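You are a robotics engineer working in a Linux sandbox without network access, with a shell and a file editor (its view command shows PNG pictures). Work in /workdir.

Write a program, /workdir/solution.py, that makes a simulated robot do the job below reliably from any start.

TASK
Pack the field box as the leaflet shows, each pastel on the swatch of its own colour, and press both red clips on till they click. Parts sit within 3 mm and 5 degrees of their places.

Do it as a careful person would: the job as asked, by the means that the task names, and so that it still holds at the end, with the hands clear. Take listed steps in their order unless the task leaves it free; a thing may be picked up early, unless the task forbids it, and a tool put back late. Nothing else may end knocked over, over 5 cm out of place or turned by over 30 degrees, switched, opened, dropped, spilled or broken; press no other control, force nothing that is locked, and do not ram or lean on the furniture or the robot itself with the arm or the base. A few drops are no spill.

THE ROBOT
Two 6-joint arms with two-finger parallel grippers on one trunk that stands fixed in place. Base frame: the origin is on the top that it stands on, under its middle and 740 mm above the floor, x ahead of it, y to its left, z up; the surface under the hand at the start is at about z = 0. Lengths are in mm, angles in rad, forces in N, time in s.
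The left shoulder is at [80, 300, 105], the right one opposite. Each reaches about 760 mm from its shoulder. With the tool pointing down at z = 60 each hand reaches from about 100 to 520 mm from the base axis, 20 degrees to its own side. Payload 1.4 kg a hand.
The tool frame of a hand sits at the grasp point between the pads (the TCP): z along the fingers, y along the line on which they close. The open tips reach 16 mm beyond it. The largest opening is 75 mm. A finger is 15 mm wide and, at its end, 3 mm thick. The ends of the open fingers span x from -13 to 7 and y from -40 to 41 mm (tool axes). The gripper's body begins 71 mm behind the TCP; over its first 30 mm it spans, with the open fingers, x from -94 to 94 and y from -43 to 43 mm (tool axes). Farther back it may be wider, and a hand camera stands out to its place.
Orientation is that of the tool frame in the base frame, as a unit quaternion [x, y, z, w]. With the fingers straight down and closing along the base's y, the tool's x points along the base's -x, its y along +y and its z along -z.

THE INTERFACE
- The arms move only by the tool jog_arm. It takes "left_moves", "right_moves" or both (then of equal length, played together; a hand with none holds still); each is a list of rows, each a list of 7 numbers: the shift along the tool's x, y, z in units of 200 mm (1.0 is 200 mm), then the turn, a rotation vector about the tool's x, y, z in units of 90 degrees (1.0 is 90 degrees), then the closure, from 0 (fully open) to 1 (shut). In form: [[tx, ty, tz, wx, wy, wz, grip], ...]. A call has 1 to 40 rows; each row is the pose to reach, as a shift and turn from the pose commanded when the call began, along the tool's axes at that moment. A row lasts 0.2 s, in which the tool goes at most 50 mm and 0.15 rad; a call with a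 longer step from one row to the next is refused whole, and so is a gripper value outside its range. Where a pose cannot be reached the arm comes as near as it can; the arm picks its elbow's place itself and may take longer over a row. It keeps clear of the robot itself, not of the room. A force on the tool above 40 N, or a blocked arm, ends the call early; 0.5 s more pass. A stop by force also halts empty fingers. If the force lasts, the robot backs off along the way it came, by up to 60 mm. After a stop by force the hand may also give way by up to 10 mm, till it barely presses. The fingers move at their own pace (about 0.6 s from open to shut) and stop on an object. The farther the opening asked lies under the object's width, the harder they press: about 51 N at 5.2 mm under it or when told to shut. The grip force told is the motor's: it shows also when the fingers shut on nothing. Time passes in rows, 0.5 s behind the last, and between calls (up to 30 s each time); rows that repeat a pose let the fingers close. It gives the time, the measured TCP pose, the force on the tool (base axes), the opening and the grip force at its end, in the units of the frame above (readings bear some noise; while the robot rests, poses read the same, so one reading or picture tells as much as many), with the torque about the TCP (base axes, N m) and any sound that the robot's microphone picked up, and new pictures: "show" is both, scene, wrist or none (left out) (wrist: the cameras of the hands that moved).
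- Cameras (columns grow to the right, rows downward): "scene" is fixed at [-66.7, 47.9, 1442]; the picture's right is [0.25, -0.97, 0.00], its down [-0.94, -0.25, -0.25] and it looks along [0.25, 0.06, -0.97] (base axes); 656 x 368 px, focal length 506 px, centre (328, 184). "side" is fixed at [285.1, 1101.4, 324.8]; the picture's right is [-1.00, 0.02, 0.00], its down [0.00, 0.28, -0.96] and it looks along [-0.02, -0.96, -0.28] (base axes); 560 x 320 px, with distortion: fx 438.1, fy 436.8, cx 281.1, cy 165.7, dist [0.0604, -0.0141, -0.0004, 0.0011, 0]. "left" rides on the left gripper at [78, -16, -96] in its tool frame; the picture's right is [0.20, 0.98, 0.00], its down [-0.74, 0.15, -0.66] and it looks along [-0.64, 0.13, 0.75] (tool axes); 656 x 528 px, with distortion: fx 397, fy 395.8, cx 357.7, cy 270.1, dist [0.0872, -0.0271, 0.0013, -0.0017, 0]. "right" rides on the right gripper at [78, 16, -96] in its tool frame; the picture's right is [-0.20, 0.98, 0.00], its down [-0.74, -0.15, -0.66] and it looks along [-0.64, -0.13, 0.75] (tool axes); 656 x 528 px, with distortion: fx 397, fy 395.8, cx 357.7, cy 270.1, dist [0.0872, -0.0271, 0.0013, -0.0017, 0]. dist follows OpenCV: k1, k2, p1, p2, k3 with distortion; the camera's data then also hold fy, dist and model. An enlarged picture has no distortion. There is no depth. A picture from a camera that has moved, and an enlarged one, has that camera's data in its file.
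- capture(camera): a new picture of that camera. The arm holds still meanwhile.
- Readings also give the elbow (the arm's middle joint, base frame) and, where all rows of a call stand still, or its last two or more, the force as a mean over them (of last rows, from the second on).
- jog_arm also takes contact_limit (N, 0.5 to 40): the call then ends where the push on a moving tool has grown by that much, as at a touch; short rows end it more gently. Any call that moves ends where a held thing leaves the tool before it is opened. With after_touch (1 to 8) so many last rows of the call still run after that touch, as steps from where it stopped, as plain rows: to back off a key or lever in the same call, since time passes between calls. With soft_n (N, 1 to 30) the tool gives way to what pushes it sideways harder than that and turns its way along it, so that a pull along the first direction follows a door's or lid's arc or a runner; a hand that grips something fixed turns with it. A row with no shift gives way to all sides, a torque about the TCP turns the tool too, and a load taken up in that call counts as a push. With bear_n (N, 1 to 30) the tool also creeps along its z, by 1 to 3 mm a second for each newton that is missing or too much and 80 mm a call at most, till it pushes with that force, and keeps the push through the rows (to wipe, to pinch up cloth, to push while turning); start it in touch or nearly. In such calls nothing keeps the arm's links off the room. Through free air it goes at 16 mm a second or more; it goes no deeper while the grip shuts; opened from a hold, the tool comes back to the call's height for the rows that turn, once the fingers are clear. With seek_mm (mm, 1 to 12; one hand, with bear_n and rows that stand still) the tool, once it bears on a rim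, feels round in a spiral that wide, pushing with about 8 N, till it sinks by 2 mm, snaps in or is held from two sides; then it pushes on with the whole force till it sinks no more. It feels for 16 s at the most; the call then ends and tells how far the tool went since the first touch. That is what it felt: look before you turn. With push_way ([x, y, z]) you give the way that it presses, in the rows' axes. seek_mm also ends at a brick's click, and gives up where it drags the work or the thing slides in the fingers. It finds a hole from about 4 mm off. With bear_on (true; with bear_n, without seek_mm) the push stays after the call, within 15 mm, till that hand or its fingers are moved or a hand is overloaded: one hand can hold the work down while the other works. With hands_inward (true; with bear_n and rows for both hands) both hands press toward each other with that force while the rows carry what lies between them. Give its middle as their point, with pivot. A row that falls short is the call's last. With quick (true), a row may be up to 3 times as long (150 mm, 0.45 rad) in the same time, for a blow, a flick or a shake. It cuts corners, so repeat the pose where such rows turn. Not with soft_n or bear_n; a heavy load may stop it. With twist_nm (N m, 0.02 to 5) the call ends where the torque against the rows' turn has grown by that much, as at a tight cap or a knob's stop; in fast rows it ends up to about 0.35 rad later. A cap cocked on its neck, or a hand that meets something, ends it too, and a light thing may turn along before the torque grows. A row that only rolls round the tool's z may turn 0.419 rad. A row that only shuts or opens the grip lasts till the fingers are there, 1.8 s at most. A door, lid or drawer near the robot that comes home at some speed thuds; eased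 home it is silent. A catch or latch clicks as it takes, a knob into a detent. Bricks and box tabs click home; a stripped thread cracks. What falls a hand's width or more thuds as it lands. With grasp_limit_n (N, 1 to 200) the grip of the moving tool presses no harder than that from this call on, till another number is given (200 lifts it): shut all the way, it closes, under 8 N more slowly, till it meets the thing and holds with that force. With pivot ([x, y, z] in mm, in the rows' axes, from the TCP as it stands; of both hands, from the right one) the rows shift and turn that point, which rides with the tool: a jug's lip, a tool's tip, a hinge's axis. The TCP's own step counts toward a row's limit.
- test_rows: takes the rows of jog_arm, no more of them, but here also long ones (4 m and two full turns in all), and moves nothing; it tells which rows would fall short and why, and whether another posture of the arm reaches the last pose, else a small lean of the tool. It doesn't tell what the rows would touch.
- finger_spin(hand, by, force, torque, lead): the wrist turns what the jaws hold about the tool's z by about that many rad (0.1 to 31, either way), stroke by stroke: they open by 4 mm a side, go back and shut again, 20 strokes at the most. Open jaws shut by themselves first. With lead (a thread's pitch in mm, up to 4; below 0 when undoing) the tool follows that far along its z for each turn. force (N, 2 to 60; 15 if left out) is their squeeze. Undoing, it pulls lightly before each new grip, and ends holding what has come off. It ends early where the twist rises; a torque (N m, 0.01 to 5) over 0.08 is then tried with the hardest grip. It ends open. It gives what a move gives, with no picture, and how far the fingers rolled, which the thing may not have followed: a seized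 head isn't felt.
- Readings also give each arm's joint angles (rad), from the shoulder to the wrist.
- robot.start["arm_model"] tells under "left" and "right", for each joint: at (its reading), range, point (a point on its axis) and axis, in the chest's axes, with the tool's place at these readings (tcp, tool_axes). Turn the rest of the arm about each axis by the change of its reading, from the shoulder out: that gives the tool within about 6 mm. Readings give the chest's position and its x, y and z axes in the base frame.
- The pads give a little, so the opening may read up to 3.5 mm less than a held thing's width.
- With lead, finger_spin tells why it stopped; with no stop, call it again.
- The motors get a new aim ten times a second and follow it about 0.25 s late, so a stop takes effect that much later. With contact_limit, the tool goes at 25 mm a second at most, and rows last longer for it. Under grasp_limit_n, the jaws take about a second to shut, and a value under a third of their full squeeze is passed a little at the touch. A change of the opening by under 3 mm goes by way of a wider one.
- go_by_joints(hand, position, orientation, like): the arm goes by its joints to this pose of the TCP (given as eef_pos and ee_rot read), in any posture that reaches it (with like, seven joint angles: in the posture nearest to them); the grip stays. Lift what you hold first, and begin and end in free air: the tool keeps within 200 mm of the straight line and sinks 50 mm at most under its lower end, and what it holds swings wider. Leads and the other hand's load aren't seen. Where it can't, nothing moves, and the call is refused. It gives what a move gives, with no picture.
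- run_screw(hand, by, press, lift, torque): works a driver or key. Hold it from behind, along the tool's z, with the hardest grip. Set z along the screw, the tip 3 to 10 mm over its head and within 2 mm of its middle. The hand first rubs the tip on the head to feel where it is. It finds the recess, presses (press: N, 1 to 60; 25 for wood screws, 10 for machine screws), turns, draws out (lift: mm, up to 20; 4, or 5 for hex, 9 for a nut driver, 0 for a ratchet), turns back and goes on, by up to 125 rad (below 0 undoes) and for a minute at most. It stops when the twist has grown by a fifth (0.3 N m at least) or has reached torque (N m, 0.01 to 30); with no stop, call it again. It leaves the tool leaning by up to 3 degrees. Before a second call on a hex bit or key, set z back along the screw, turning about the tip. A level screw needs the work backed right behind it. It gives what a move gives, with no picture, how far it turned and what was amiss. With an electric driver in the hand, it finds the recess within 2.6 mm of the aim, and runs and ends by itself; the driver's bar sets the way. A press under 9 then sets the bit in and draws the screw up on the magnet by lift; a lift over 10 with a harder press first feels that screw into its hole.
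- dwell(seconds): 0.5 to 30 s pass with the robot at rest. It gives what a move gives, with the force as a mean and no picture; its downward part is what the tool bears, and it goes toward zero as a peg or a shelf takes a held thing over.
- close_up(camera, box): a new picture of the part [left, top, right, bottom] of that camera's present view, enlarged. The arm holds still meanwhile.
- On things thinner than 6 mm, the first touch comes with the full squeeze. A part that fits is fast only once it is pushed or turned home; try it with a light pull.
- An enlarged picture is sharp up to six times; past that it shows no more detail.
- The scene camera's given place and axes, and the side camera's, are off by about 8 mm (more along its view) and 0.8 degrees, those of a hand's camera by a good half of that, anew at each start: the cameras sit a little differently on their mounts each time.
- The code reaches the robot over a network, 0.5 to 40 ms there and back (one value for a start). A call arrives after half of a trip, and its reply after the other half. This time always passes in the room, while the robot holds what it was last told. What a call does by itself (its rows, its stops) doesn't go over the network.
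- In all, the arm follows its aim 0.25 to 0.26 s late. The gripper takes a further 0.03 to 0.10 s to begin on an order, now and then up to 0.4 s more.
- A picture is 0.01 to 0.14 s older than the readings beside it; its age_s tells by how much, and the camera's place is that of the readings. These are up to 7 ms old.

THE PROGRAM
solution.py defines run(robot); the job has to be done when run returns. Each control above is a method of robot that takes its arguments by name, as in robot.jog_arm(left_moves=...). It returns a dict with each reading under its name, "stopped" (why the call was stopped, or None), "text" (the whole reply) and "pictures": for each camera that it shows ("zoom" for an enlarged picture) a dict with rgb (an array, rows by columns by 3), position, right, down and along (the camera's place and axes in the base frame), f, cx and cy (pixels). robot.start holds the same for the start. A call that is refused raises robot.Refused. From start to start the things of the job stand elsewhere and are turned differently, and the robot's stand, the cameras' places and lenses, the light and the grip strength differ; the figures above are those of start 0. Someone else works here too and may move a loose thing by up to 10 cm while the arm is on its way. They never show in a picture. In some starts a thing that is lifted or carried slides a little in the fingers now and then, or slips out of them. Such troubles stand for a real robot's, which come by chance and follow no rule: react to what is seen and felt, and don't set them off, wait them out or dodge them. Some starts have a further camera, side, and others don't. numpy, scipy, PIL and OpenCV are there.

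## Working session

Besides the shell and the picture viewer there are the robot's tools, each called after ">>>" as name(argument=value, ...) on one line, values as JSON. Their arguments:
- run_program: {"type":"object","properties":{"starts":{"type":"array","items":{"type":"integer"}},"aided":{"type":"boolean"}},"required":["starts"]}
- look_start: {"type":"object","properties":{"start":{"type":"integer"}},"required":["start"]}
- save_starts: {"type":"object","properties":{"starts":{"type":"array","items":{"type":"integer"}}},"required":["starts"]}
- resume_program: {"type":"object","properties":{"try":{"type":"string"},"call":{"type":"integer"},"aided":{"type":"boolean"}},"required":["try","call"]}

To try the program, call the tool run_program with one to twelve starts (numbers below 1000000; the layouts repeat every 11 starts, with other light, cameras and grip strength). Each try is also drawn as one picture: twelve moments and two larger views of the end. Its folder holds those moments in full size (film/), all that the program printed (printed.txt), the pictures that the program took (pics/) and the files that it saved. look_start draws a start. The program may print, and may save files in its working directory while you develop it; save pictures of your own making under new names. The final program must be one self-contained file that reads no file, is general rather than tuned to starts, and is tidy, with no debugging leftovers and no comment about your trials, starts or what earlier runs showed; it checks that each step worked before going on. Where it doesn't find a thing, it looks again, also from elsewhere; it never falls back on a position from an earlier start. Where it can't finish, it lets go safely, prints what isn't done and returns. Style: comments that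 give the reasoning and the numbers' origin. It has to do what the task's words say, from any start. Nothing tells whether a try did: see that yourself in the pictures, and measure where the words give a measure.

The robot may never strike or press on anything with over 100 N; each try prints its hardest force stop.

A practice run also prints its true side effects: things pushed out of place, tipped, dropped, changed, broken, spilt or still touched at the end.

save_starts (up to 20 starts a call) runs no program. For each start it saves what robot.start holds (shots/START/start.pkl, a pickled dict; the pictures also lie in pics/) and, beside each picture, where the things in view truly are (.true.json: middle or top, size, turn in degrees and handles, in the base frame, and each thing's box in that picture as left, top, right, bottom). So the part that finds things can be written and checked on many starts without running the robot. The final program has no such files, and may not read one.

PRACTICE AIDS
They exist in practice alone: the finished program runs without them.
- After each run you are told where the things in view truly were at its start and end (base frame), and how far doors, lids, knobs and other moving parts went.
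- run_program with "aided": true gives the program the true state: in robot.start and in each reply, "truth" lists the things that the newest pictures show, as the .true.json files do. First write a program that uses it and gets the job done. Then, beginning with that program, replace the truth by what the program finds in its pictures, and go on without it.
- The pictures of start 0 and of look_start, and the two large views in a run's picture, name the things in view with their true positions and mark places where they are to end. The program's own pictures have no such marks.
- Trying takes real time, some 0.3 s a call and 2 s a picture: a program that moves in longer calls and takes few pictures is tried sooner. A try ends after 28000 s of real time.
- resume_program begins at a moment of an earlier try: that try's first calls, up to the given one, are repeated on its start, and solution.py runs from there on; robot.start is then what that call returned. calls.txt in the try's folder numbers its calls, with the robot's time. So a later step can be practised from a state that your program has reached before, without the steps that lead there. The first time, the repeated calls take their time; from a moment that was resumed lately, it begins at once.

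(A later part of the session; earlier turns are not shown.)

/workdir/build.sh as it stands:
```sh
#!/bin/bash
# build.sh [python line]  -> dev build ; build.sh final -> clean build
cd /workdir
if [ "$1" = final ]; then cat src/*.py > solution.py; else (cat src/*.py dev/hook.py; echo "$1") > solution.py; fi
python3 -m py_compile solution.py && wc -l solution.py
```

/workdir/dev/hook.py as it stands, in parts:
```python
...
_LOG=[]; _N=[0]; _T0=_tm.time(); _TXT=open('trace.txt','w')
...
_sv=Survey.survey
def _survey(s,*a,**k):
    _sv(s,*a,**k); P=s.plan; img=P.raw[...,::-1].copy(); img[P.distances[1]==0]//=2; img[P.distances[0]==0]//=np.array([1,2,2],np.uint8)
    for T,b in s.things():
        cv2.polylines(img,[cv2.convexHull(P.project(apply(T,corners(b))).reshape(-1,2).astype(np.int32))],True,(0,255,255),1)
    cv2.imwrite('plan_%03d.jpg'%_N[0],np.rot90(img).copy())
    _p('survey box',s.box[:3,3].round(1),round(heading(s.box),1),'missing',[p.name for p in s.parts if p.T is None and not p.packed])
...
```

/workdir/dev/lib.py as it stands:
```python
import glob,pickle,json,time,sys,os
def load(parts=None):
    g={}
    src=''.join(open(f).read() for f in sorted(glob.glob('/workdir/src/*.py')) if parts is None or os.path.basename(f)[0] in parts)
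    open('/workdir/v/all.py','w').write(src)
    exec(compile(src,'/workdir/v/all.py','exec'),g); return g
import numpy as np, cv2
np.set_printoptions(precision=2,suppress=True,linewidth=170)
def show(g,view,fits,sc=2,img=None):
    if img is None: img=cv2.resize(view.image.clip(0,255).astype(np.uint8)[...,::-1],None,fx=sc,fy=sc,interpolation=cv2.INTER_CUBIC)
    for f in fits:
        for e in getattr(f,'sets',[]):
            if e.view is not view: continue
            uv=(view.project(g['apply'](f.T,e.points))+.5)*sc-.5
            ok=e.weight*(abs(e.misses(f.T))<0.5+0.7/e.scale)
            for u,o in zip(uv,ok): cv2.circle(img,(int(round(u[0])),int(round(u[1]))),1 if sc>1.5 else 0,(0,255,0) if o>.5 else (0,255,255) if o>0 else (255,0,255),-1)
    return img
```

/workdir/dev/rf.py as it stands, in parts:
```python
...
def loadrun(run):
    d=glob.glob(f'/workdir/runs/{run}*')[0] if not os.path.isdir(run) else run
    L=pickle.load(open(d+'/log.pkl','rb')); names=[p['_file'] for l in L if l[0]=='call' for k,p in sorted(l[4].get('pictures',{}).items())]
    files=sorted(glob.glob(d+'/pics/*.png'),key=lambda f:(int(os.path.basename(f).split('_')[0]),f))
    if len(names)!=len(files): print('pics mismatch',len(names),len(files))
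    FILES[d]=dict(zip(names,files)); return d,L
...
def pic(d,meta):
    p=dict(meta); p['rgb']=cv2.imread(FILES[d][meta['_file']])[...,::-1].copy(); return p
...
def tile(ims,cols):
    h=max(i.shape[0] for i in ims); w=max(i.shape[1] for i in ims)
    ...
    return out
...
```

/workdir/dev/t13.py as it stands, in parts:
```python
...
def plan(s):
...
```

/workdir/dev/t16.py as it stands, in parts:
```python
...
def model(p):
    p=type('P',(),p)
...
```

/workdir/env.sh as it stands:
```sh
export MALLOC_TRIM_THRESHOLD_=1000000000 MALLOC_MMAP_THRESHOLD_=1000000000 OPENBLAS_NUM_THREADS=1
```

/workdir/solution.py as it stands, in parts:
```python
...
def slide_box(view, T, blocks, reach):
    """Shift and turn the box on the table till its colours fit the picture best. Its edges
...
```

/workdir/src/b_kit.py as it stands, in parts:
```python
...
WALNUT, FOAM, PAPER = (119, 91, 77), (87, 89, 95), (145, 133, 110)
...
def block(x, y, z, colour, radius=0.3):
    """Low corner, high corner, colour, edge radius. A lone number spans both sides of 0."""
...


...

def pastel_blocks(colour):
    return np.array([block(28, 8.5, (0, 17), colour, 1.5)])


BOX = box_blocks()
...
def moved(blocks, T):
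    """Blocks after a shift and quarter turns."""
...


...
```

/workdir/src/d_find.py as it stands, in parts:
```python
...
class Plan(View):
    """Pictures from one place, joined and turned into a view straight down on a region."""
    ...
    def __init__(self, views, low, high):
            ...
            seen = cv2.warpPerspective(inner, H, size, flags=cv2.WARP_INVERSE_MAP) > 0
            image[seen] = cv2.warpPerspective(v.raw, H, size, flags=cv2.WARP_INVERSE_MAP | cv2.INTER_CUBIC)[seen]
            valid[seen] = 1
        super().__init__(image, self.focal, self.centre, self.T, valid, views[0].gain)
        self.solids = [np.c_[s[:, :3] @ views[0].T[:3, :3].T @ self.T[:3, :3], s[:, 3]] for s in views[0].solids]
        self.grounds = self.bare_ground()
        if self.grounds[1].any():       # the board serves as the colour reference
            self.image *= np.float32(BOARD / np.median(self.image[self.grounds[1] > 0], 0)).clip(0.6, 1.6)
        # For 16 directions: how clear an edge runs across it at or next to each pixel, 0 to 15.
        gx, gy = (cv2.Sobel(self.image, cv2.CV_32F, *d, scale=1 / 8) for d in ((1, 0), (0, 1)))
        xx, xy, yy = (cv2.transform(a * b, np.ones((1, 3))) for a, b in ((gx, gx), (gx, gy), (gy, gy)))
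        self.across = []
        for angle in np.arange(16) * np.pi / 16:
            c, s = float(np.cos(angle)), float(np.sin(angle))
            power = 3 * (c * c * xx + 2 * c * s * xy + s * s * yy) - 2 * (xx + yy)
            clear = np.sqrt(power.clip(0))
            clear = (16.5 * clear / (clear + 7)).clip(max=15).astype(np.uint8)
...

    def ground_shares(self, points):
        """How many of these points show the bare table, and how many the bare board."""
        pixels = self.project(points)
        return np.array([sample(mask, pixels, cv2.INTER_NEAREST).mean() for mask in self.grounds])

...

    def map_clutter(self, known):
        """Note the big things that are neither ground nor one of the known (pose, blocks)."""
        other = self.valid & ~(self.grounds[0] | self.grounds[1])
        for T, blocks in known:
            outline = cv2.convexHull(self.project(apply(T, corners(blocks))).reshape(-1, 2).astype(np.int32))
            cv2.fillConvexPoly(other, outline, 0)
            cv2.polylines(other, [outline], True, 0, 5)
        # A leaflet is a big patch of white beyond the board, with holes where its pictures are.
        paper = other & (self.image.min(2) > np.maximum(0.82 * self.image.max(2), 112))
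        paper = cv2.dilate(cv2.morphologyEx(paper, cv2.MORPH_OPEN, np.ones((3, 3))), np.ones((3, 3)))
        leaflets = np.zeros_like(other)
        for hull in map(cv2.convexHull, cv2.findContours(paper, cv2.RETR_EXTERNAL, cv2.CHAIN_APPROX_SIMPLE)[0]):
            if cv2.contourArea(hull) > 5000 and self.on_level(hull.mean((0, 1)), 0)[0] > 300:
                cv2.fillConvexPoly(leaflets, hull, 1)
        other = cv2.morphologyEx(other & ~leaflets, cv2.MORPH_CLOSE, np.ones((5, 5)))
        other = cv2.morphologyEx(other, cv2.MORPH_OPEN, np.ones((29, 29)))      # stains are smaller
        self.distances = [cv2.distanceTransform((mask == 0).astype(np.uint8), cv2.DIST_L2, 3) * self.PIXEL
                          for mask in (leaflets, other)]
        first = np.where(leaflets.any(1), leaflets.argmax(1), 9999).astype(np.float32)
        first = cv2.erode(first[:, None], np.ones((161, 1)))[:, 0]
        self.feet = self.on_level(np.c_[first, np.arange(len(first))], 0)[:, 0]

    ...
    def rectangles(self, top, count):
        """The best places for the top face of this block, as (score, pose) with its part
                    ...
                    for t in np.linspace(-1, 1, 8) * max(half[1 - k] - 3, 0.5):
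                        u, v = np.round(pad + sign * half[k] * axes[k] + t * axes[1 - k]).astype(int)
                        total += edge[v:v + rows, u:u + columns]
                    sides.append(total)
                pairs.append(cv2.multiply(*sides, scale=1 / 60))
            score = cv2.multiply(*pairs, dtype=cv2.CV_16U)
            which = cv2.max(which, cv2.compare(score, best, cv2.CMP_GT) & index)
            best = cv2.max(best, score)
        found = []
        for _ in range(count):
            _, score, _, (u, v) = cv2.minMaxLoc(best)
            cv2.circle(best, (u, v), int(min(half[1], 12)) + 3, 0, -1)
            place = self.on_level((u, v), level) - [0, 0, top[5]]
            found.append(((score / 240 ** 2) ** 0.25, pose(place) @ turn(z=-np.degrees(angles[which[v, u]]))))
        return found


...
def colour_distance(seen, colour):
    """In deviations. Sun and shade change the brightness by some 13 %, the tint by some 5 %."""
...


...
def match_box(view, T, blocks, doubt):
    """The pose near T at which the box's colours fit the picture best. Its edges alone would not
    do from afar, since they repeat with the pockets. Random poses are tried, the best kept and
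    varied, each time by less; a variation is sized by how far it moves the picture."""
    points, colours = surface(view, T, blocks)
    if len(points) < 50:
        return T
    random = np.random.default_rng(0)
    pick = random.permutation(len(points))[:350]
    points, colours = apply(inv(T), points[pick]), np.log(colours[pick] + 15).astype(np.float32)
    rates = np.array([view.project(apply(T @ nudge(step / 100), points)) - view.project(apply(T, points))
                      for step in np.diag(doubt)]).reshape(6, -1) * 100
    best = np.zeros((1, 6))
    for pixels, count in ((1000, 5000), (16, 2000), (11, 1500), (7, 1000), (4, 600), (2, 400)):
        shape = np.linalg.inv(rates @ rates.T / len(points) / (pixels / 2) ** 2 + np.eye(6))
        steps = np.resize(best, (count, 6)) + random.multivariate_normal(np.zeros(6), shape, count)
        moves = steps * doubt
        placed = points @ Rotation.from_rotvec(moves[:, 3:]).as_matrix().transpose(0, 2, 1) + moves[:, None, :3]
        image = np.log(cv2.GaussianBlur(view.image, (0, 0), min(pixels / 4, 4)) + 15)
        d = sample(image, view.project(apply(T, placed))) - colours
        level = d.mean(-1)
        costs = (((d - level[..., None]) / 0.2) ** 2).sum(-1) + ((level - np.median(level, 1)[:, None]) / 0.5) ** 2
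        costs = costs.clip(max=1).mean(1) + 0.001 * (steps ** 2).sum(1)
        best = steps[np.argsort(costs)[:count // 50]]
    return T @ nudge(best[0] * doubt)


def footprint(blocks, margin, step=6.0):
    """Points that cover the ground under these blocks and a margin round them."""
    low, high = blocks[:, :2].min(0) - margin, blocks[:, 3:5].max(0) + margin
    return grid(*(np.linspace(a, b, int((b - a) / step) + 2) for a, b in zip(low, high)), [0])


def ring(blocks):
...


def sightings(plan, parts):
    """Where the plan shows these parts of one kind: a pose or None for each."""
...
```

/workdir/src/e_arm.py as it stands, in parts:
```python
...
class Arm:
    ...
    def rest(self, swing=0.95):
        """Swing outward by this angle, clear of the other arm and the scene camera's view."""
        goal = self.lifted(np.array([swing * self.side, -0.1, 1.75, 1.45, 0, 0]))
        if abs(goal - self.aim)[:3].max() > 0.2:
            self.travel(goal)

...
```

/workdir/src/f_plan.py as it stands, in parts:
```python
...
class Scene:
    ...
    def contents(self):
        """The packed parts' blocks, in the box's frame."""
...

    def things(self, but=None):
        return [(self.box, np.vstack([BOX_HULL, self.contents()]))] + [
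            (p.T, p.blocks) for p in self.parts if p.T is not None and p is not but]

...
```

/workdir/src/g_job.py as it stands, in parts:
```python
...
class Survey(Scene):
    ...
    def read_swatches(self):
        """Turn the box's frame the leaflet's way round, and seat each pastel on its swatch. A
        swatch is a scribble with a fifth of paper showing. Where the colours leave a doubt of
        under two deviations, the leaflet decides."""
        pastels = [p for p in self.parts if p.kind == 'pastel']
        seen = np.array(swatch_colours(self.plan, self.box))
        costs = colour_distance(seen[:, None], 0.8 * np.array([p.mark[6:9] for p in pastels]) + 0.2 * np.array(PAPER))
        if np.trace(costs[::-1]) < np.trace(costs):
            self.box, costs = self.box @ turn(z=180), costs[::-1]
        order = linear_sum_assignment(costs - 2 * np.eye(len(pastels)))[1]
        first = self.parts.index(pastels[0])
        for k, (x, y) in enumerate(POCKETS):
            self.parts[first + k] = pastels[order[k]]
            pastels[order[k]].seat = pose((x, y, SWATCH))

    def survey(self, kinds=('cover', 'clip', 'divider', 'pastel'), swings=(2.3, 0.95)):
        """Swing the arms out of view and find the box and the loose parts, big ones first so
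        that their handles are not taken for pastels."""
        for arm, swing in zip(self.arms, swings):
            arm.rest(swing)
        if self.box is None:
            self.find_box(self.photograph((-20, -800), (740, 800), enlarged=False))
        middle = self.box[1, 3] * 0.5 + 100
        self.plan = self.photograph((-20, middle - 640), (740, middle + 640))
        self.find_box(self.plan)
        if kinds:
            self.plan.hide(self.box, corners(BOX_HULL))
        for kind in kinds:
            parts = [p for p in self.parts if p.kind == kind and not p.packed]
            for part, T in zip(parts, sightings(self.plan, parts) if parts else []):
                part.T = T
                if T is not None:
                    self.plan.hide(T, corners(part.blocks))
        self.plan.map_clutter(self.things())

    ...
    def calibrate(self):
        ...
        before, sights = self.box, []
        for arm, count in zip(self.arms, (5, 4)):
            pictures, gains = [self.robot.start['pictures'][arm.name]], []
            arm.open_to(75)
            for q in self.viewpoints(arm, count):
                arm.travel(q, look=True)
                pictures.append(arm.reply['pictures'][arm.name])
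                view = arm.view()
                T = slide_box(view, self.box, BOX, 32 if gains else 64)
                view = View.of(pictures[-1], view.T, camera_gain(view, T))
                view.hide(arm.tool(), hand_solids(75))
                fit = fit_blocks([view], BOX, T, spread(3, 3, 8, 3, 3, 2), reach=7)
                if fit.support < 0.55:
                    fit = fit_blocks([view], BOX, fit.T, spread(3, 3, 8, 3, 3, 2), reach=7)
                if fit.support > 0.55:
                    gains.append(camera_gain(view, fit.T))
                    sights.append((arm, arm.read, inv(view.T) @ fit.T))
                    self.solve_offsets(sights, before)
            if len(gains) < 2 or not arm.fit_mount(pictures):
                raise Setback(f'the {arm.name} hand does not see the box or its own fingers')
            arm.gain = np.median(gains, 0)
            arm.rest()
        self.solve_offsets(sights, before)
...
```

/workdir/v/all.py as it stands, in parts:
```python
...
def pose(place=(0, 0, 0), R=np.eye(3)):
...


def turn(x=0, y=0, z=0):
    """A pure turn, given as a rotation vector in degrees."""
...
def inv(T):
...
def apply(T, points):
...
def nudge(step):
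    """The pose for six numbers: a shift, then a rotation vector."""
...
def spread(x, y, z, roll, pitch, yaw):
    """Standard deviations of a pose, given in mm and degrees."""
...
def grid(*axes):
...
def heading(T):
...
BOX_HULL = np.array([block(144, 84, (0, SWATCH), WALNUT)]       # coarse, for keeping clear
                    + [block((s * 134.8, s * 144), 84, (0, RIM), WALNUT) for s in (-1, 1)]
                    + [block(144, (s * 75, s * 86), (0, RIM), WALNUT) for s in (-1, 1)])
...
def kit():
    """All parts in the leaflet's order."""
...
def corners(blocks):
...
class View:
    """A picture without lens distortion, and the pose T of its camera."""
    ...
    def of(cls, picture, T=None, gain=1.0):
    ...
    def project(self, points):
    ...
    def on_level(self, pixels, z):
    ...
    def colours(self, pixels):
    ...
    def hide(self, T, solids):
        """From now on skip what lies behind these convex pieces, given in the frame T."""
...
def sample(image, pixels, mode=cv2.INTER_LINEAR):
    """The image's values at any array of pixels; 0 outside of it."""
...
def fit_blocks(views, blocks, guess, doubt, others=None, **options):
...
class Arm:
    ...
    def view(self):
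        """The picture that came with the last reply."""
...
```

```bash
cd /workdir && . ./env.sh && python3 - <<'E'
p='src/d_find.py'; s=open(p).read()
a=s.index("    best = np.zeros((1, 6))"); b=s.index("def footprint(")
s=s[:a]+'''
    def misfit(image, steps):
        moves = steps * doubt
        placed = points @ Rotation.from_rotvec(moves[:, 3:]).as_matrix().transpose(0, 2, 1) + moves[:, None, :3]
        d = sample(image, view.project(apply(T, placed))) - colours
        level = d.mean(-1)
        costs = (((d - level[..., None]) / 0.2) ** 2).sum(-1) + ((level - np.median(level, 1)[:, None]) / 0.5) ** 2
        return costs.clip(max=1).mean(1) + 0.001 * (steps ** 2).sum(1)
    best = np.zeros((1, 6))
    for pixels, count in ((1000, 5000), (16, 2000), (11, 1500), (7, 1000), (4, 600), (2, 400)):
        shape = np.linalg.inv(rates @ rates.T / len(points) / (pixels / 2) ** 2 + np.eye(6))
        steps = np.resize(best, (count, 6)) + random.multivariate_normal(np.zeros(6), shape, count)
        image = np.log(cv2.GaussianBlur(view.image, (0, 0), min(pixels / 4, 4)) + 15)
        costs = np.concatenate([misfit(image, some) for some in np.split(steps, count // 50)])
        best = steps[np.argsort(costs)[:count // 50]]
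    return T @ nudge(best[0] * doubt)


'''+s[b:]
open(p,'w').write(s)
p='src/b_kit.py'; s=open(p).read()
s=s.replace('''def pastel_blocks(colour):''','''def swatch_colour(part):
    """A swatch is a scribble with about a fifth of the paper showing."""
    return 0.8 * part.mark[6:9] + 0.2 * np.array(PAPER)


def pastel_blocks(colour):''')
open(p,'w').write(s)
p='src/f_plan.py'; s=open(p).read()
s=s.replace('''    def things(self''','''    def box_in_colour(self):
        return np.vstack([BOX, self.contents()] + [moved(np.array([block(17, 6, (0, 0.1), swatch_colour(p))]), p.seat)
                                                   for p in self.parts if p.kind == 'pastel'])

    def things(self''')
open(p,'w').write(s)
p='src/g_job.py'; s=open(p).read()
s=s.replace('''seat each pastel on its swatch. A
        swatch is a scribble with a fifth of paper showing. Where the colours leave a doubt of
        under two deviations, the leaflet decides."""''','''seat each pastel on its swatch.
        Where the colours leave a doubt of under two deviations, the leaflet decides."""''')
s=s.replace("0.8 * np.array([p.mark[6:9] for p in pastels]) + 0.2 * np.array(PAPER))","np.array([swatch_colour(p) for p in pastels]))")
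s=s.replace("T = slide_box(view, self.box, BOX, 32 if gains else 64)","T = match_box(view, self.box, self.box_in_colour(), spread(25, 25, 15, 3, 3, 3) / (2 if gains else 1))")
s=s.replace('''                fit = fit_blocks([view], BOX, T, spread(3, 3, 8, 3, 3, 2), reach=7)
                if fit.support < 0.55:
                    fit = fit_blocks([view], BOX, fit.T, spread(3, 3, 8, 3, 3, 2), reach=7)
                if fit.support > 0.55:''','''                fit = fit_blocks([view], BOX, T, spread(2, 2, 5, 2, 2, 1), reach=5)
                if fit.support > 0.6:''')
open(p,'w').write(s)
E
./build.sh "LIMIT=4"
```

```text
1457 solution.py
```

>>> run_program(starts=[0])

```text
start 0: the program ran to its end; ended at 163 s after 48 calls; force stops 0; side effects: field leaflet is still touched; picture: runs/011_start0/film.png
truly, at the start (base frame, mm): field box middle [297.0, 200.0, 28.0], turned -90.0 degrees; chunky pastel middle [101.0, 142.0, 9.0], turned -115.0 degrees; chunky pastel middle [529.0, -118.0, 13.0], turned -141.0 degrees; chunky pastel middle [68.0, -122.0, 9.0], turned -10.0 degrees; chunky pastel middle [438.0, -190.0, 17.0], turned 169.0 degrees; chunky pastel middle [343.0, 14.0, 17.0], turned 66.0 degrees; chunky pastel middle [348.0, -70.0, 17.0], turned 179.0 degrees; chunky pastel middle [462.0, -120.0, 17.0], turned -45.0 degrees; chunky pastel middle [260.0, -95.0, 17.0], turned 122.0 degrees; chunky pastel middle [454.0, -13.0, 17.0], turned -41.0 degrees; chunky pastel middle [133.0, 61.0, 9.0], turned 129.0 degrees; chunky pastel middle [491.0, 101.0, 17.0], turned -64.0 degrees; chunky pastel middle [153.0, -61.0, 9.0], turned -86.0 degrees; foam-lined cover middle [183.0, 495.0, 21.0], turned -44.0 degrees;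 foam-lined cover middle [355.0, 450.0, 22.0], turned 0.0 degrees; foam-lined cover middle [463.0, 450.0, 22.0], turned 0.0 degrees
truly, at the end (base frame, mm): field box middle [297.0, 200.0, 28.0], turned -90.0 degrees; chunky pastel middle [101.0, 142.0, 9.0], turned -115.0 degrees; chunky pastel middle [529.0, -118.0, 13.0], turned -141.0 degrees; chunky pastel middle [68.0, -122.0, 9.0], turned -10.0 degrees; chunky pastel middle [438.0, -190.0, 17.0], turned 169.0 degrees; chunky pastel middle [343.0, 14.0, 17.0], turned 66.0 degrees; chunky pastel middle [348.0, -70.0, 17.0], turned 179.0 degrees; chunky pastel middle [462.0, -120.0, 17.0], turned -45.0 degrees; chunky pastel middle [260.0, -95.0, 17.0], turned 122.0 degrees; chunky pastel middle [454.0, -13.0, 17.0], turned -41.0 degrees; chunky pastel middle [133.0, 61.0, 9.0], turned 129.0 degrees; chunky pastel middle [491.0, 101.0, 17.0], turned -64.0 degrees; chunky pastel middle [153.0, -61.0, 9.0], turned -86.0 degrees; foam-lined cover middle [183.0, 495.0, 21.0], turned -44.0 degrees; foam-lined cover middle [329.0, 499.0, 22.0], turned 1.0 degrees; foam-lined cover middle [463.0, 450.0, 22.0], turned 0.0 degrees
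divider 1 seated [ 0.5 -0. ] 0.96
381, in work
    self.pack(part)
    ~~~~~~~~~^^^^^^
  File "solution.py", line 1367, in pack
    arm = self.pick(part)
  File "solution.py", line 1292, in pick
    arm.travel(arm.near(rise @ part.T @ grasp.reach), settle=True, look=True)
    ~~~~~~~~~~^^^^^^^^^^^^^^^^^^^^^^^^^^^^^^^^^^^^^^^^^^^^^^^^^^^^^^^^^^^^^^^
  File "solution.py", line 919, in travel
    self.go(self.way_to(goal), **options)
    ~~~~~~~^^^^^^^^^^^^^^^^^^^^^^^^^^^^^^
  File "solution.py", line 890, in go
    raise Setback(f'the {self.name} arm fell short of its aim')
<run_path>.Setback: the left arm fell short of its aim

calls 48 real 235 cpu 55
```

```bash
cd /workdir && grep -v "fit calibrate\|^\[[0-9]*\] . calibrate" runs/011_start0/trace.txt | cut -c1-190 | tail -n +12 | head -120
```

```text
[23] offsets [ 1.3  0.  -0.4  1.8 -2.9 -4.4] [-1.3 -0.3  0.6  3.8  2.  -2.3] box [291.8 201.4  10.9] [ -0.3   0.1 -90. ]
[23]     res l [-0.64 -0.4   2.05  1.16  0.23  0.55] (0.3 0.4 0.0 | 0.1 0.2 0.1)
[23]     res l [-0.22 -0.62  2.3   1.1  -0.19 -0.98] (1.0 1.3 0.1 | 0.3 -0.2 0.2)
[23]     res l [ 0.31 -0.18  1.89  1.44 -0.21 -0.58] (0.4 -1.7 -1.0 | -0.2 -0.1 0.1)
[23]     res l [-0.59  0.35  1.31  1.48 -0.01  0.46] (-0.0 -0.5 0.2 | -0.1 0.0 0.0)
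[23]     res l [-1.16 -0.06  1.78  1.44  0.21  0.58] (0.5 0.1 0.3 | -0.1 0.0 -0.1)
[23]     res r [ 1.09  0.2   1.51  1.08  0.03 -0.46] (3.1 2.5 -1.4 | -0.4 0.1 -0.0)
[23]     res r [ 1.36  0.55  1.06  1.21 -0.25  0.43] (-1.6 1.4 3.6 | 0.1 -0.0 -0.2)
[23]     res r [ 1.06 -0.12  1.99  0.92  0.2   1.  ] (-5.3 -6.0 -1.7 | 0.1 -0.0 -0.0)
[24] offsets [ 1.9 -0.2 -0.2  1.7 -2.9 -4.5] [-1.5  0.4  0.1  3.6  2.  -1.6] box [293.1 204.   10.7] [ -0.2  -0.  -89.6]
[24]     res l [-0.64 -0.4   2.05  1.16  0.23  0.55] (0.3 0.4 0.1 | 0.0 0.3 0.1)
[24]     res l [-0.22 -0.62  2.3   1.1  -0.19 -0.98] (1.1 1.3 0.0 | 0.3 -0.1 0.2)
[24]     res l [ 0.31 -0.18  1.89  1.44 -0.21 -0.58] (0.4 -2.2 -1.1 | -0.2 0.0 0.1)
[24]     res l [-0.59  0.35  1.31  1.48 -0.01  0.46] (-0.0 -0.4 0.4 | -0.1 -0.0 0.0)
[24]     res l [-1.16 -0.06  1.78  1.44  0.21  0.58] (0.9 0.2 0.4 | -0.2 -0.1 -0.1)
[24]     res r [ 1.09  0.2   1.51  1.08  0.03 -0.46] (3.7 3.7 -2.5 | -0.3 0.0 -0.1)
[24]     res r [ 1.36  0.55  1.06  1.21 -0.25  0.43] (-1.2 2.9 1.6 | 0.1 -0.2 -0.2)
[24]     res r [ 1.06 -0.12  1.99  0.92  0.2   1.  ] (-5.6 -5.4 -1.1 | 0.1 0.0 -0.1)
[24]     res r [0.94 0.83 0.71 1.25 0.2  1.  ] (-1.1 -1.7 1.5 | 0.2 0.2 0.0)
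[26] r rest<calibrate n28 at [ 174. -457.  166.] err (0.3 -0.3 -1.2 | -0.0 -0.0 0.5) F [1. 0. 0.] w75.0 t101 
[26] offsets [ 1.  -0.   0.2  1.2 -2.8 -4.2] [-1.4  0.8  0.1  3.3  1.7 -2.3] box [291.6 200.1   8.5] [ -0.2   0.1 -90.1]
[26]     res l [-0.64 -0.4   2.05  1.16  0.23  0.55] (0.3 0.6 0.1 | 0.1 0.2 0.1)
[26]     res l [-0.22 -0.62  2.3   1.1  -0.19 -0.98] (0.7 1.4 0.1 | 0.2 -0.2 0.2)
[26]     res l [ 0.31 -0.18  1.89  1.44 -0.21 -0.58] (-0.1 -1.6 -1.1 | -0.3 -0.0 0.1)
[26]     res l [-0.59  0.35  1.31  1.48 -0.01  0.46] (0.0 -0.6 0.3 | -0.1 -0.0 0.0)
[26]     res l [-1.16 -0.06  1.78  1.44  0.21  0.58] (0.3 -0.2 0.5 | -0.1 -0.1 -0.2)
[26]     res r [ 1.09  0.2   1.51  1.08  0.03 -0.46] (0.3 0.7 -1.0 | 0.0 0.0 -0.1)
[26]     res r [ 1.36  0.55  1.06  1.21 -0.25  0.43] (0.1 2.0 1.7 | 0.2 0.1 -0.1)
[26]     res r [ 1.06 -0.12  1.99  0.92  0.2   1.  ] (-2.3 -1.9 -1.4 | -0.1 0.0 -0.0)
[26]     res r [0.94 0.83 0.71 1.25 0.2  1.  ] (0.4 -0.7 0.1 | -0.1 0.2 0.1)
[30] l rest<survey n18 at [-74. 453. 167.] err (0.4 1.1 0.8 | 0.2 0.2 -0.2) F [-1. -0.  0.] w75.0 t110 
[35] survey box [291.4 199.7   9.4] -90.1 missing []
[35] CHOOSE divider 1 left at [434. 291.   8.] side 0 pitch 0 cost 0.0 open 20 room 32.7
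[38] l pick<pack n30 at [431. 314.  89.] err (-1.0 -0.8 1.2 | -0.1 -0.0 0.3) F [-3.  0. -1.] w20.1 t136 
[38]   fit sight<pick sup 0.92 n90 d (1.5 1.1 -0.4 | 0.5 -0.9 -0.7) sd (0.9 0.4 3.1 | 0.4 1.6 0.3) t0.0
[38] CHOOSE divider 1 left at [435. 289.   8.] side 0 pitch 0 cost 0.0 open 20 room 32.9
[39] l pick<pack n10 at [432. 313.  61.] err (-1.1 -0.3 -0.1 | -0.1 0.3 0.1) F [0. 0. 1.] w20.1 t138 
[39]   fit sight<pick sup 0.56 n85 d (-0.2 -0.9 -0.3 | 0.3 -0.2 0.1) sd (0.7 0.4 1.8 | 0.5 0.9 0.3) t0.0
[40] l pick<pack n12 at [432. 315.  39.] err (0.8 0.6 0.1 | -0.0 -0.2 -0.0) F [ 0.  0. -1.] w20.1 t141 
[41] l grip<pick n2 at [431. 314.  39.] err (-1.6 -0.4 -0.1 | 0.0 0.4 -0.2) F [-0.  0.  1.] w5.3 t143 
[42] l insert<pack n19 at [267. 246. 101.] err (1.0 0.1 -0.6 | 0.1 -0.1 -0.0) F [-1. -0. -0.] w5.3 t148 
[42]   fit see_load<insert sup 1.00 n59 d (-0.2 0.1 0.1 | -0.0 -0.7 0.0) sd (0.6 0.3 1.6 | 0.4 1.1 0.4) t0.0
[42]   fit see_box<insert sup 0.81 n1303 d (-0.3 -0.8 -1.0 | -0.1 0.4 -0.1) sd (0.1 0.1 0.1 | 0.1 0.1 0.0) t0.3
[43] l insert<pack n10 at [266. 246.  82.] err (-0.4 0.2 -1.0 | 0.2 -0.1 -0.1) F [0. 0. 0.] w5.3 t150 
[43]   fit see_load<insert sup 1.00 n59 d (0.0 -0.0 0.0 | -0.2 -0.1 0.1) sd (0.5 0.3 0.9 | 0.4 0.7 0.3) t0.0
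[43]   fit see_box<insert sup 0.81 n1207 d (-0.3 -0.3 -0.2 | -0.1 0.1 0.1) sd (0.1 0.1 0.1 | 0.1 0.1 0.0) t0.3
[44] l insert<pack n16 at [266. 246.  48.] err (-0.1 0.1 1.6 | -0.3 -0.2 -0.1) F [-0.  0.  0.] w5.3 t155 
[45] l grip<let_go n2 at [266. 246.  48.] err (-0.1 0.1 1.6 | -0.3 -0.2 -0.1) F [-0.  0.  0.] w14.4 t156 
[46] l insert<pack n3 at [266. 246.  71.] err (-0.2 -0.2 0.2 | -0.2 0.1 -0.3) F [1. 0. 0.] w14.4 t157 
[46]   fit see_box<insert sup 0.82 n1098 d (0.1 -0.0 -0.1 | 0.1 0.0 -0.0) sd (0.1 0.1 0.1 | 0.1 0.1 0.1) t0.3
[46]   fit insert<pack sup 0.96 n49 d (-0.0 -0.1 -0.1 | 0.3 0.0 -0.2) sd (0.8 0.8 2.4 | 1.5 1.2 0.3) t0.0
[46] CHOOSE divider 2 left at [596. 209.   4.] side 180 pitch -20 cost 2.8 open 20 room 0.0
[47] l pick<pack n11 at [569. 209.  93.] err (1.1 0.8 6.3 | -0.3 -0.6 -0.2) F [-7.  1. -1.] w20.5 t160 
[47]   fit sight<pick sup 0.61 n138 d (-0.2 -3.3 0.9 | -2.4 0.9 1.6) sd (4.2 0.3 2.7 | 0.4 1.8 0.2) t0.0
[47] CHOOSE divider 2 left at [596. 212.   5.] side 180 pitch -20 cost 2.8 open 20 room 0.0
[48] l pick<pack n10 at [567. 208.  73.] err (-0.5 -1.6 16.9 | -0.4 -1.3 -0.1) F [-2.  0.  2.] w20.5 t163 
[48] SETBACK the left arm fell short of its aim
[48] Traceback (most recent call last):
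  File "solution.py", line 1453, in run
    try: _run(_Rec(robot))
         ~~~~^^^^^^^^^^^^^
  File "solution.py", line 1385, in run
    Job(robot).work()
    ~~~~~~~~~~~~~~~^^
  File "solution.py", line 1381, in work
    self.pack(part)
    ~~~~~~~~~^^^^^^
  File "solution.py", line 1367, in pack
    arm = self.pick(part)
  File "solution.py", line 1292, in pick
    arm.travel(arm.near(rise @ part.T @ grasp.reach), settle=True, look=True)
    ~~~~~~~~~~^^^^^^^^^^^^^^^^^^^^^^^^^^^^^^^^^^^^^^^^^^^^^^^^^^^^^^^^^^^^^^^
  File "solution.py", line 919, in travel
    self.go(self.way_to(goal), **options)
    ~~~~~~~^^^^^^^^^^^^^^^^^^^^^^^^^^^^^^
  File "solution.py", line 890, in go
    raise Setback(f'the {self.name} arm fell short of its aim')
<run_path>.Setback: the left arm fell short of its aim
```

```bash
cd /workdir && . ./env.sh && python3 dev/rf.py 011_start0 38,39,42,43,44,46 && ls runs/011_start0
```

```text
38 sight<pick 0.92 was 0.92 (1.5 1.1 -0.4 | 0.5 -0.9 -0.7)
39 sight<pick 0.56 was 0.56 (-0.2 -0.9 -0.3 | 0.3 -0.2 0.1)
42 see_load<insert 1.00 was 1.00 (-0.2 0.1 0.1 | -0.0 -0.7 0.0)
42 see_box<insert 0.81 was 0.81 (-0.3 -0.8 -1.0 | -0.1 0.4 -0.1)
43 see_load<insert 1.00 was 1.00 (0.0 -0.0 0.0 | -0.2 -0.1 0.1)
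43 see_box<insert 0.81 was 0.81 (-0.3 -0.3 -0.2 | -0.1 0.1 0.1)
46 see_box<insert 0.82 was 0.82 (0.1 -0.0 -0.1 | 0.1 0.0 -0.0)
46 insert<pack 0.96 was 0.96 (-0.0 -0.1 -0.1 | 0.3 0.0 -0.2)
calls.txt
film
film.png
log.pkl
pics
plan_011.jpg
plan_035.jpg
printed.txt
solution.py
trace.txt
```

View /workdir/runs/011_start0/plan_035.jpg

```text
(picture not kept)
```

View /workdir/v/r.png

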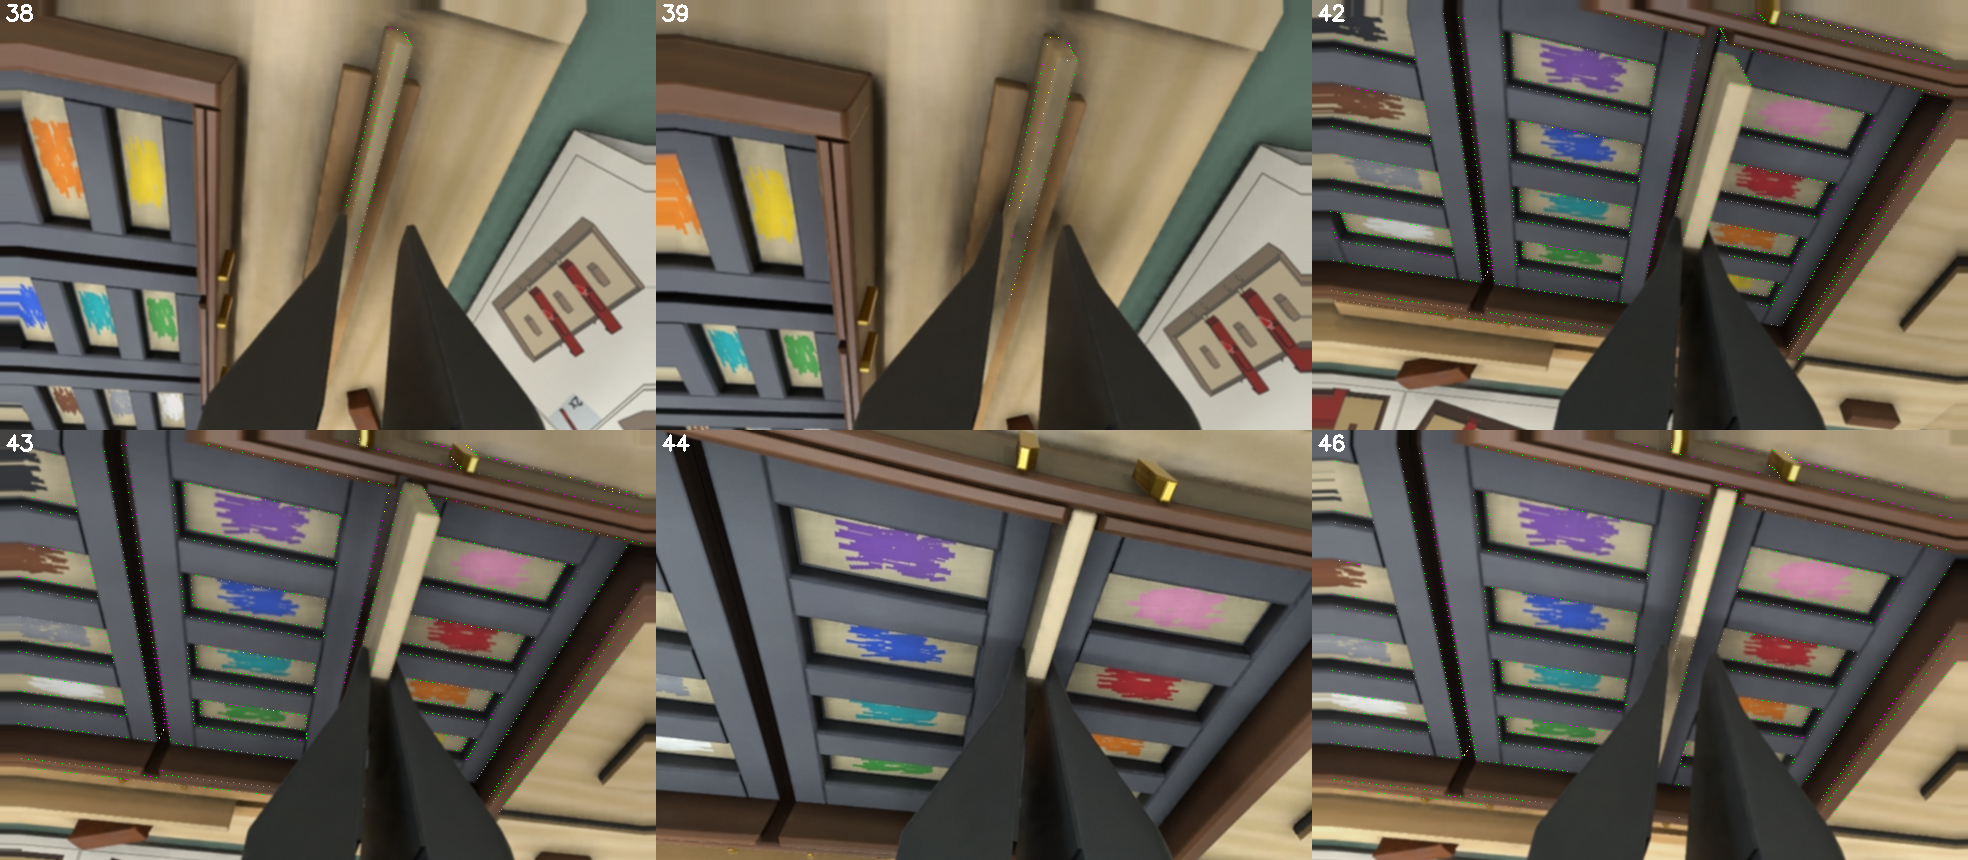

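```bash
cd /workdir && . ./env.sh && python3 - <<'E'
p='src/d_find.py'; s=open(p).read()
a=s.index("        # A leaflet is a big patch"); b=s.index("        other = cv2.morphologyEx(other & ~leaflets")
s=s[:a]+s[b:]
s=s.replace("other & ~leaflets, cv2.MORPH_CLOSE","other & ~self.leaflets, cv2.MORPH_CLOSE").replace("for mask in (leaflets, other)]","for mask in (self.leaflets, other)]").replace("np.where(leaflets.any(1), leaflets.argmax(1), 9999)","np.where(self.leaflets.any(1), self.leaflets.argmax(1), 9999)")
a=s.index("    def map_clutter("); b=s.index("        other = cv2.morphologyEx(other & ~self.leaflets")
s=s[:a]+'''    def rule_out(self, T, blocks):
        """Nothing else is to be found where this thing lies."""
        self.hide(T, corners(blocks))
        outline = cv2.convexHull(self.project(apply(T, corners(blocks))).reshape(-1, 2).astype(np.int32))
        cv2.fillConvexPoly(self.known, outline, 1)

    def map_clutter(self):
        """Note the big things that are neither ground nor known."""
        other = self.valid & ~(self.grounds[0] | self.grounds[1] | cv2.dilate(self.known, np.ones((5, 5))))
'''+s[b:]
s=s.replace('''    def ground_shares(''','''    def find_leaflets(self):
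        """A leaflet is a big patch of white beyond the board, with holes where its pictures are."""
        white = self.image.min(2) > np.maximum(0.82 * self.image.max(2), 112)
        white = cv2.morphologyEx(white & ~(self.grounds[0] | self.grounds[1]), cv2.MORPH_OPEN, np.ones((3, 3)))
        outlines = cv2.findContours(cv2.dilate(white, np.ones((3, 3))), cv2.RETR_EXTERNAL, cv2.CHAIN_APPROX_SIMPLE)[0]
        mask = np.zeros_like(self.valid)
        for hull in map(cv2.convexHull, outlines):
            if cv2.contourArea(hull) > 5000 and self.on_level(hull.mean((0, 1)), 0)[0] > 300:
                cv2.fillConvexPoly(mask, hull, 1)
        return mask

    def ground_shares(''')
s=s.replace("        # For 16 directions","        self.leaflets, self.known = self.find_leaflets(), np.zeros_like(valid)\n        # For 16 directions")
s=s.replace("        found = []\n        for _ in range(count):","        best[cv2.erode(self.leaflets | self.known, np.ones((7, 7))) > 0] = 0\n        found = []\n        for _ in range(count):")
open(p,'w').write(s)
p='src/g_job.py'; s=open(p).read()
s=s.replace("""        if kinds:
            self.plan.hide(self.box, corners(BOX_HULL))
""","""        if kinds:
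            self.plan.rule_out(self.box, BOX_HULL)
""").replace("self.plan.hide(T, corners(part.blocks))","self.plan.rule_out(T, part.blocks)").replace("self.plan.map_clutter(self.things())","self.plan.map_clutter()")
open(p,'w').write(s)
p='src/e_arm.py'; s=open(p).read()
s=s.replace("[swing * self.side, -0.1, 1.75, 1.45, 0, 0]","[swing * self.side, 0.25, 1.35, 1.45, 0, 0]")
open(p,'w').write(s)
p='dev/hook.py'; s=open(p).read()
s=s.replace("""    _sv(s,*a,**k); P=s.plan;""","""    _sv(s,*a,**k); _LOG.append(('survey',_N[0],dict(fix=s.fix,box=s.box,parts=[(p.name,p.T,p.packed) for p in s.parts]))); P=s.plan;""")
open(p,'w').write(s)
E
cat >> dev/rf.py <<'E'
def scene_views(g,d,L,n,fix=np.eye(4)):
    """views of the last scene capture at or before call n"""
    C=[l for l in L if l[0]=='call' and l[1]<=n]; k=max(i for i,l in enumerate(C) if l[2]=='capture'); V=[]
    for l in C[k:]:
        if l[2] not in('capture','close_up'): break
        p=pic(d,list(l[4]['pictures'].values())[0]); V.append(g['View'].of(p,V[0].T if V else fix@g['camera_pose'](p)))
    return V
E
cat > dev/t25.py <<'E'
from rf import *
g=load('abcde'); globals().update(g)
d,L=loadrun('011_start0')
V=scene_views(g,d,L,35,pose((-25,13,-6))); P=Plan(V,(-20,-440),(740,840))
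D=pickle.load(open('v/scenes.pkl','rb'))
Ps=[(0,P,pose((292,200,8))@turn(z=-90))]+[(s,None,B) for s,(V,B) in D.items()]; ims=[]
for s,P,B in Ps:
    if P is None: P=Plan([View(*v) for v in D[s][0]],(-20,-400),(740,820))
    P.rule_out(B,BOX_HULL); K=kit(); print(s); model=K[0]; x,y,z=model.mark[3:6]
    patch = grid(np.linspace(5 - x, x - 5, 9), np.linspace(-1, 1, 3) * max(y - 5, 1), [z])
    for k,(shape,T) in enumerate(P.rectangles(model.mark,60)):
        seen=P.colours(P.project(apply(T,patch))); c=np.median(seen,0); mottle = np.percentile(np.linalg.norm(seen - c, axis=1), 75) / (0.06 * c.max() + 5)
        if s==0 and k<12 or k<4: print('  ',k,'%.2f'%shape,T[:2,3].round(),round(heading(T)),c.round(),'cd %.1f mot %.1f bare %.2f'%(colour_distance(c,model.mark[6:9]),mottle,P.ground_shares(apply(T,ring(model.blocks))).sum()))
    print([None if T is None else T[:3,3].round() for T in sightings(P,K[:2])])
    u=P.project((437,200,20)).astype(int); ims.append(cv2.resize(np.rot90(P.image.clip(0,255).astype(np.uint8)[u[1]-160:u[1]+160,u[0]-25:u[0]+25,::-1]),None,fx=3,fy=3,interpolation=cv2.INTER_CUBIC))
cv2.imwrite('v/r.png',tile(ims,2))
E
python3 dev/t25.py
```

```text
0
   0 0.92 [435. 289.] -91 [209. 187. 149.] cd 0.4 mot 0.7 bare 0.66
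   1 0.86 [434. 112.] -91 [202. 177. 137.] cd 0.9 mot 0.6 bare 0.74
   2 0.83 [426. 111.] -91 [107.  84.  56.] cd 4.2 mot 0.7 bare 0.75
   3 0.81 [495.  53.] -62 [79. 92. 68.] cd 4.5 mot 8.8 bare 0.67
   4 0.78 [425. 128.] -94 [105.  83.  54.] cd 4.3 mot 2.2 bare 0.70
   5 0.77 [511.  18.] -77 [94. 92. 79.] cd 3.8 mot 6.0 bare 0.65
   6 0.76 [514.  -3.] -74 [85. 95. 83.] cd 4.5 mot 10.2 bare 0.74
   7 0.76 [442. 289.] -96 [164. 141. 107.] cd 1.8 mot 2.5 bare 0.59
   8 0.75 [188. 342.] -74 [ 90. 104.  93.] cd 4.5 mot 7.1 bare 0.68
   9 0.75 [422. 267.] -82 [138. 109.  77.] cd 3.3 mot 3.2 bare 0.64
   10 0.75 [429. 288.] -86 [109.  91.  60.] cd 3.9 mot 3.2 bare 0.78
   11 0.75 [437. 268.] -94 [175. 146. 109.] cd 2.0 mot 4.2 bare 0.55
[array([436., 288.,   8.]), array([434., 110.,   8.])]
11
   0 0.95 [438. 289.] -89 [208. 188. 154.] cd 0.1 mot 0.8 bare 0.71
   1 0.90 [438. 111.] -91 [204. 181. 143.] cd 0.7 mot 1.0 bare 0.77
   2 0.85 [432. 128.] -94 [128. 109.  79.] cd 2.9 mot 1.5 bare 0.87
   3 0.82 [432. 286.] -89 [128. 112.  87.] cd 2.6 mot 1.1 bare 0.92
[array([438., 287.,   8.]), array([438., 111.,   8.])]
12
   0 0.92 [441. 289.] -91 [204. 186. 151.] cd 0.2 mot 0.8 bare 0.72
   1 0.87 [439. 111.] -91 [195. 176. 136.] cd 0.8 mot 0.8 bare 0.74
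   2 0.84 [435. 290.] -94 [127. 108.  81.] cd 2.9 mot 3.0 bare 0.92
   3 0.79 [428. 271.] -89 [104.  86.  62.] cd 3.9 mot 1.1 bare 0.82
[array([441., 288.,   8.]), array([440., 112.,   8.])]
13
   0 0.94 [438. 292.] -89 [202. 184. 149.] cd 0.2 mot 0.5 bare 0.70
   1 0.89 [440. 113.] -89 [191. 170. 132.] cd 0.9 mot 0.6 bare 0.71
   2 0.81 [433. 270.] -84 [119. 102.  73.] cd 3.2 mot 4.6 bare 0.84
   3 0.81 [434. 114.] -94 [118. 100.  71.] cd 3.3 mot 4.9 bare 0.77
[array([438., 290.,   8.]), array([439., 113.,   8.])]
14
   0 0.93 [438. 112.] -91 [196. 175. 136.] cd 0.8 mot 0.8 bare 0.61
   1 0.93 [439. 289.] -89 [205. 186. 153.] cd 0.1 mot 1.1 bare 0.68
   2 0.86 [196.  63.] -103 [139. 116.  67.] cd 4.1 mot 6.7 bare 0.70
   3 0.84 [433. 288.] -91 [124. 104.  77.] cd 3.1 mot 1.2 bare 0.93
[array([438., 289.,   8.]), array([438., 112.,   8.])]
15
   0 0.93 [438. 289.] -89 [203. 183. 149.] cd 0.2 mot 0.8 bare 0.61
   1 0.90 [439. 112.] -89 [195. 173. 136.] cd 0.7 mot 1.2 bare 0.65
   2 0.79 [441. 269.] -91 [158. 133. 102.] cd 2.0 mot 3.7 bare 0.59
   3 0.79 [430. 286.] -89 [111.  95.  72.] cd 3.4 mot 0.7 bare 0.77
[array([440., 112.,   8.]), array([439., 288.,   8.])]
16
   0 0.94 [438. 289.] -89 [204. 187. 149.] cd 0.3 mot 0.6 bare 0.67
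   1 0.90 [438. 112.] -89 [196. 175. 133.] cd 1.0 mot 0.7 bare 0.68
   2 0.86 [432. 114.] -94 [112.  89.  59.] cd 4.0 mot 2.6 bare 0.79
   3 0.84 [432. 287.] -86 [111.  90.  63.] cd 3.8 mot 2.4 bare 0.85
[array([438., 288.,   8.]), array([438., 112.,   8.])]
17
   0 0.97 [438. 289.] -89 [203. 185. 152.] cd 0.2 mot 1.3 bare 0.82
   1 0.92 [439. 270.] -94 [151. 133. 105.] cd 1.9 mot 7.7 bare 0.89
   2 0.87 [438. 111.] -89 [200. 178. 139.] cd 0.7 mot 0.8 bare 0.87
   3 0.84 [665. 360.] -58 [162. 159. 147.] cd 2.2 mot 9.9 bare 0.11
[array([437., 110.,   8.]), array([437., 288.,   8.])]
18
   0 0.92 [439. 289.] -91 [206. 184. 149.] cd 0.3 mot 1.2 bare 0.67
   1 0.85 [438. 112.] -91 [198. 173. 134.] cd 1.0 mot 0.8 bare 0.67
   2 0.85 [430. 114.] -91 [106.  86.  62.] cd 3.8 mot 0.9 bare 0.90
   3 0.84 [202. 304.] -79 [127. 118.  95.] cd 2.5 mot 7.4 bare 0.74
[array([438., 289.,   8.]), array([438., 112.,   8.])]
19
   0 0.93 [438. 289.] -89 [203. 188. 157.] cd 0.4 mot 0.7 bare 0.87
   1 0.91 [438. 112.] -91 [197. 180. 143.] cd 0.4 mot 1.2 bare 0.84
   2 0.83 [431. 113.] -91 [122. 105.  77.] cd 3.1 mot 0.7 bare 0.94
   3 0.83 [ 192. -116.] -91 [181. 161. 124.] cd 1.1 mot 3.5 bare 0.82
[array([438., 112.,   8.]), array([438., 288.,   8.])]
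20
   0 0.94 [437. 289.] -89 [210. 189. 155.] cd 0.2 mot 0.7 bare 0.62
   1 0.93 [440. 110.] -89 [200. 177. 137.] cd 0.9 mot 0.7 bare 0.64
   2 0.85 [431. 287.] -89 [125. 109.  84.] cd 2.8 mot 0.4 bare 0.93
   3 0.83 [437. 273.] -94 [163. 144. 112.] cd 1.5 mot 6.0 bare 0.70
[array([437., 288.,   8.]), array([439., 111.,   8.])]
21
   0 0.94 [439. 289.] -89 [209. 187. 151.] cd 0.3 mot 0.7 bare 0.75
   1 0.91 [440. 111.] -89 [201. 177. 138.] cd 0.8 mot 0.9 bare 0.66
   2 0.82 [432. 288.] -94 [120. 102.  76.] cd 3.1 mot 3.4 bare 0.94
   3 0.82 [524. 137.] -84 [166. 163. 157.] cd 2.5 mot 11.4 bare 0.38
[array([439., 288.,   8.]), array([440., 111.,   8.])]
```

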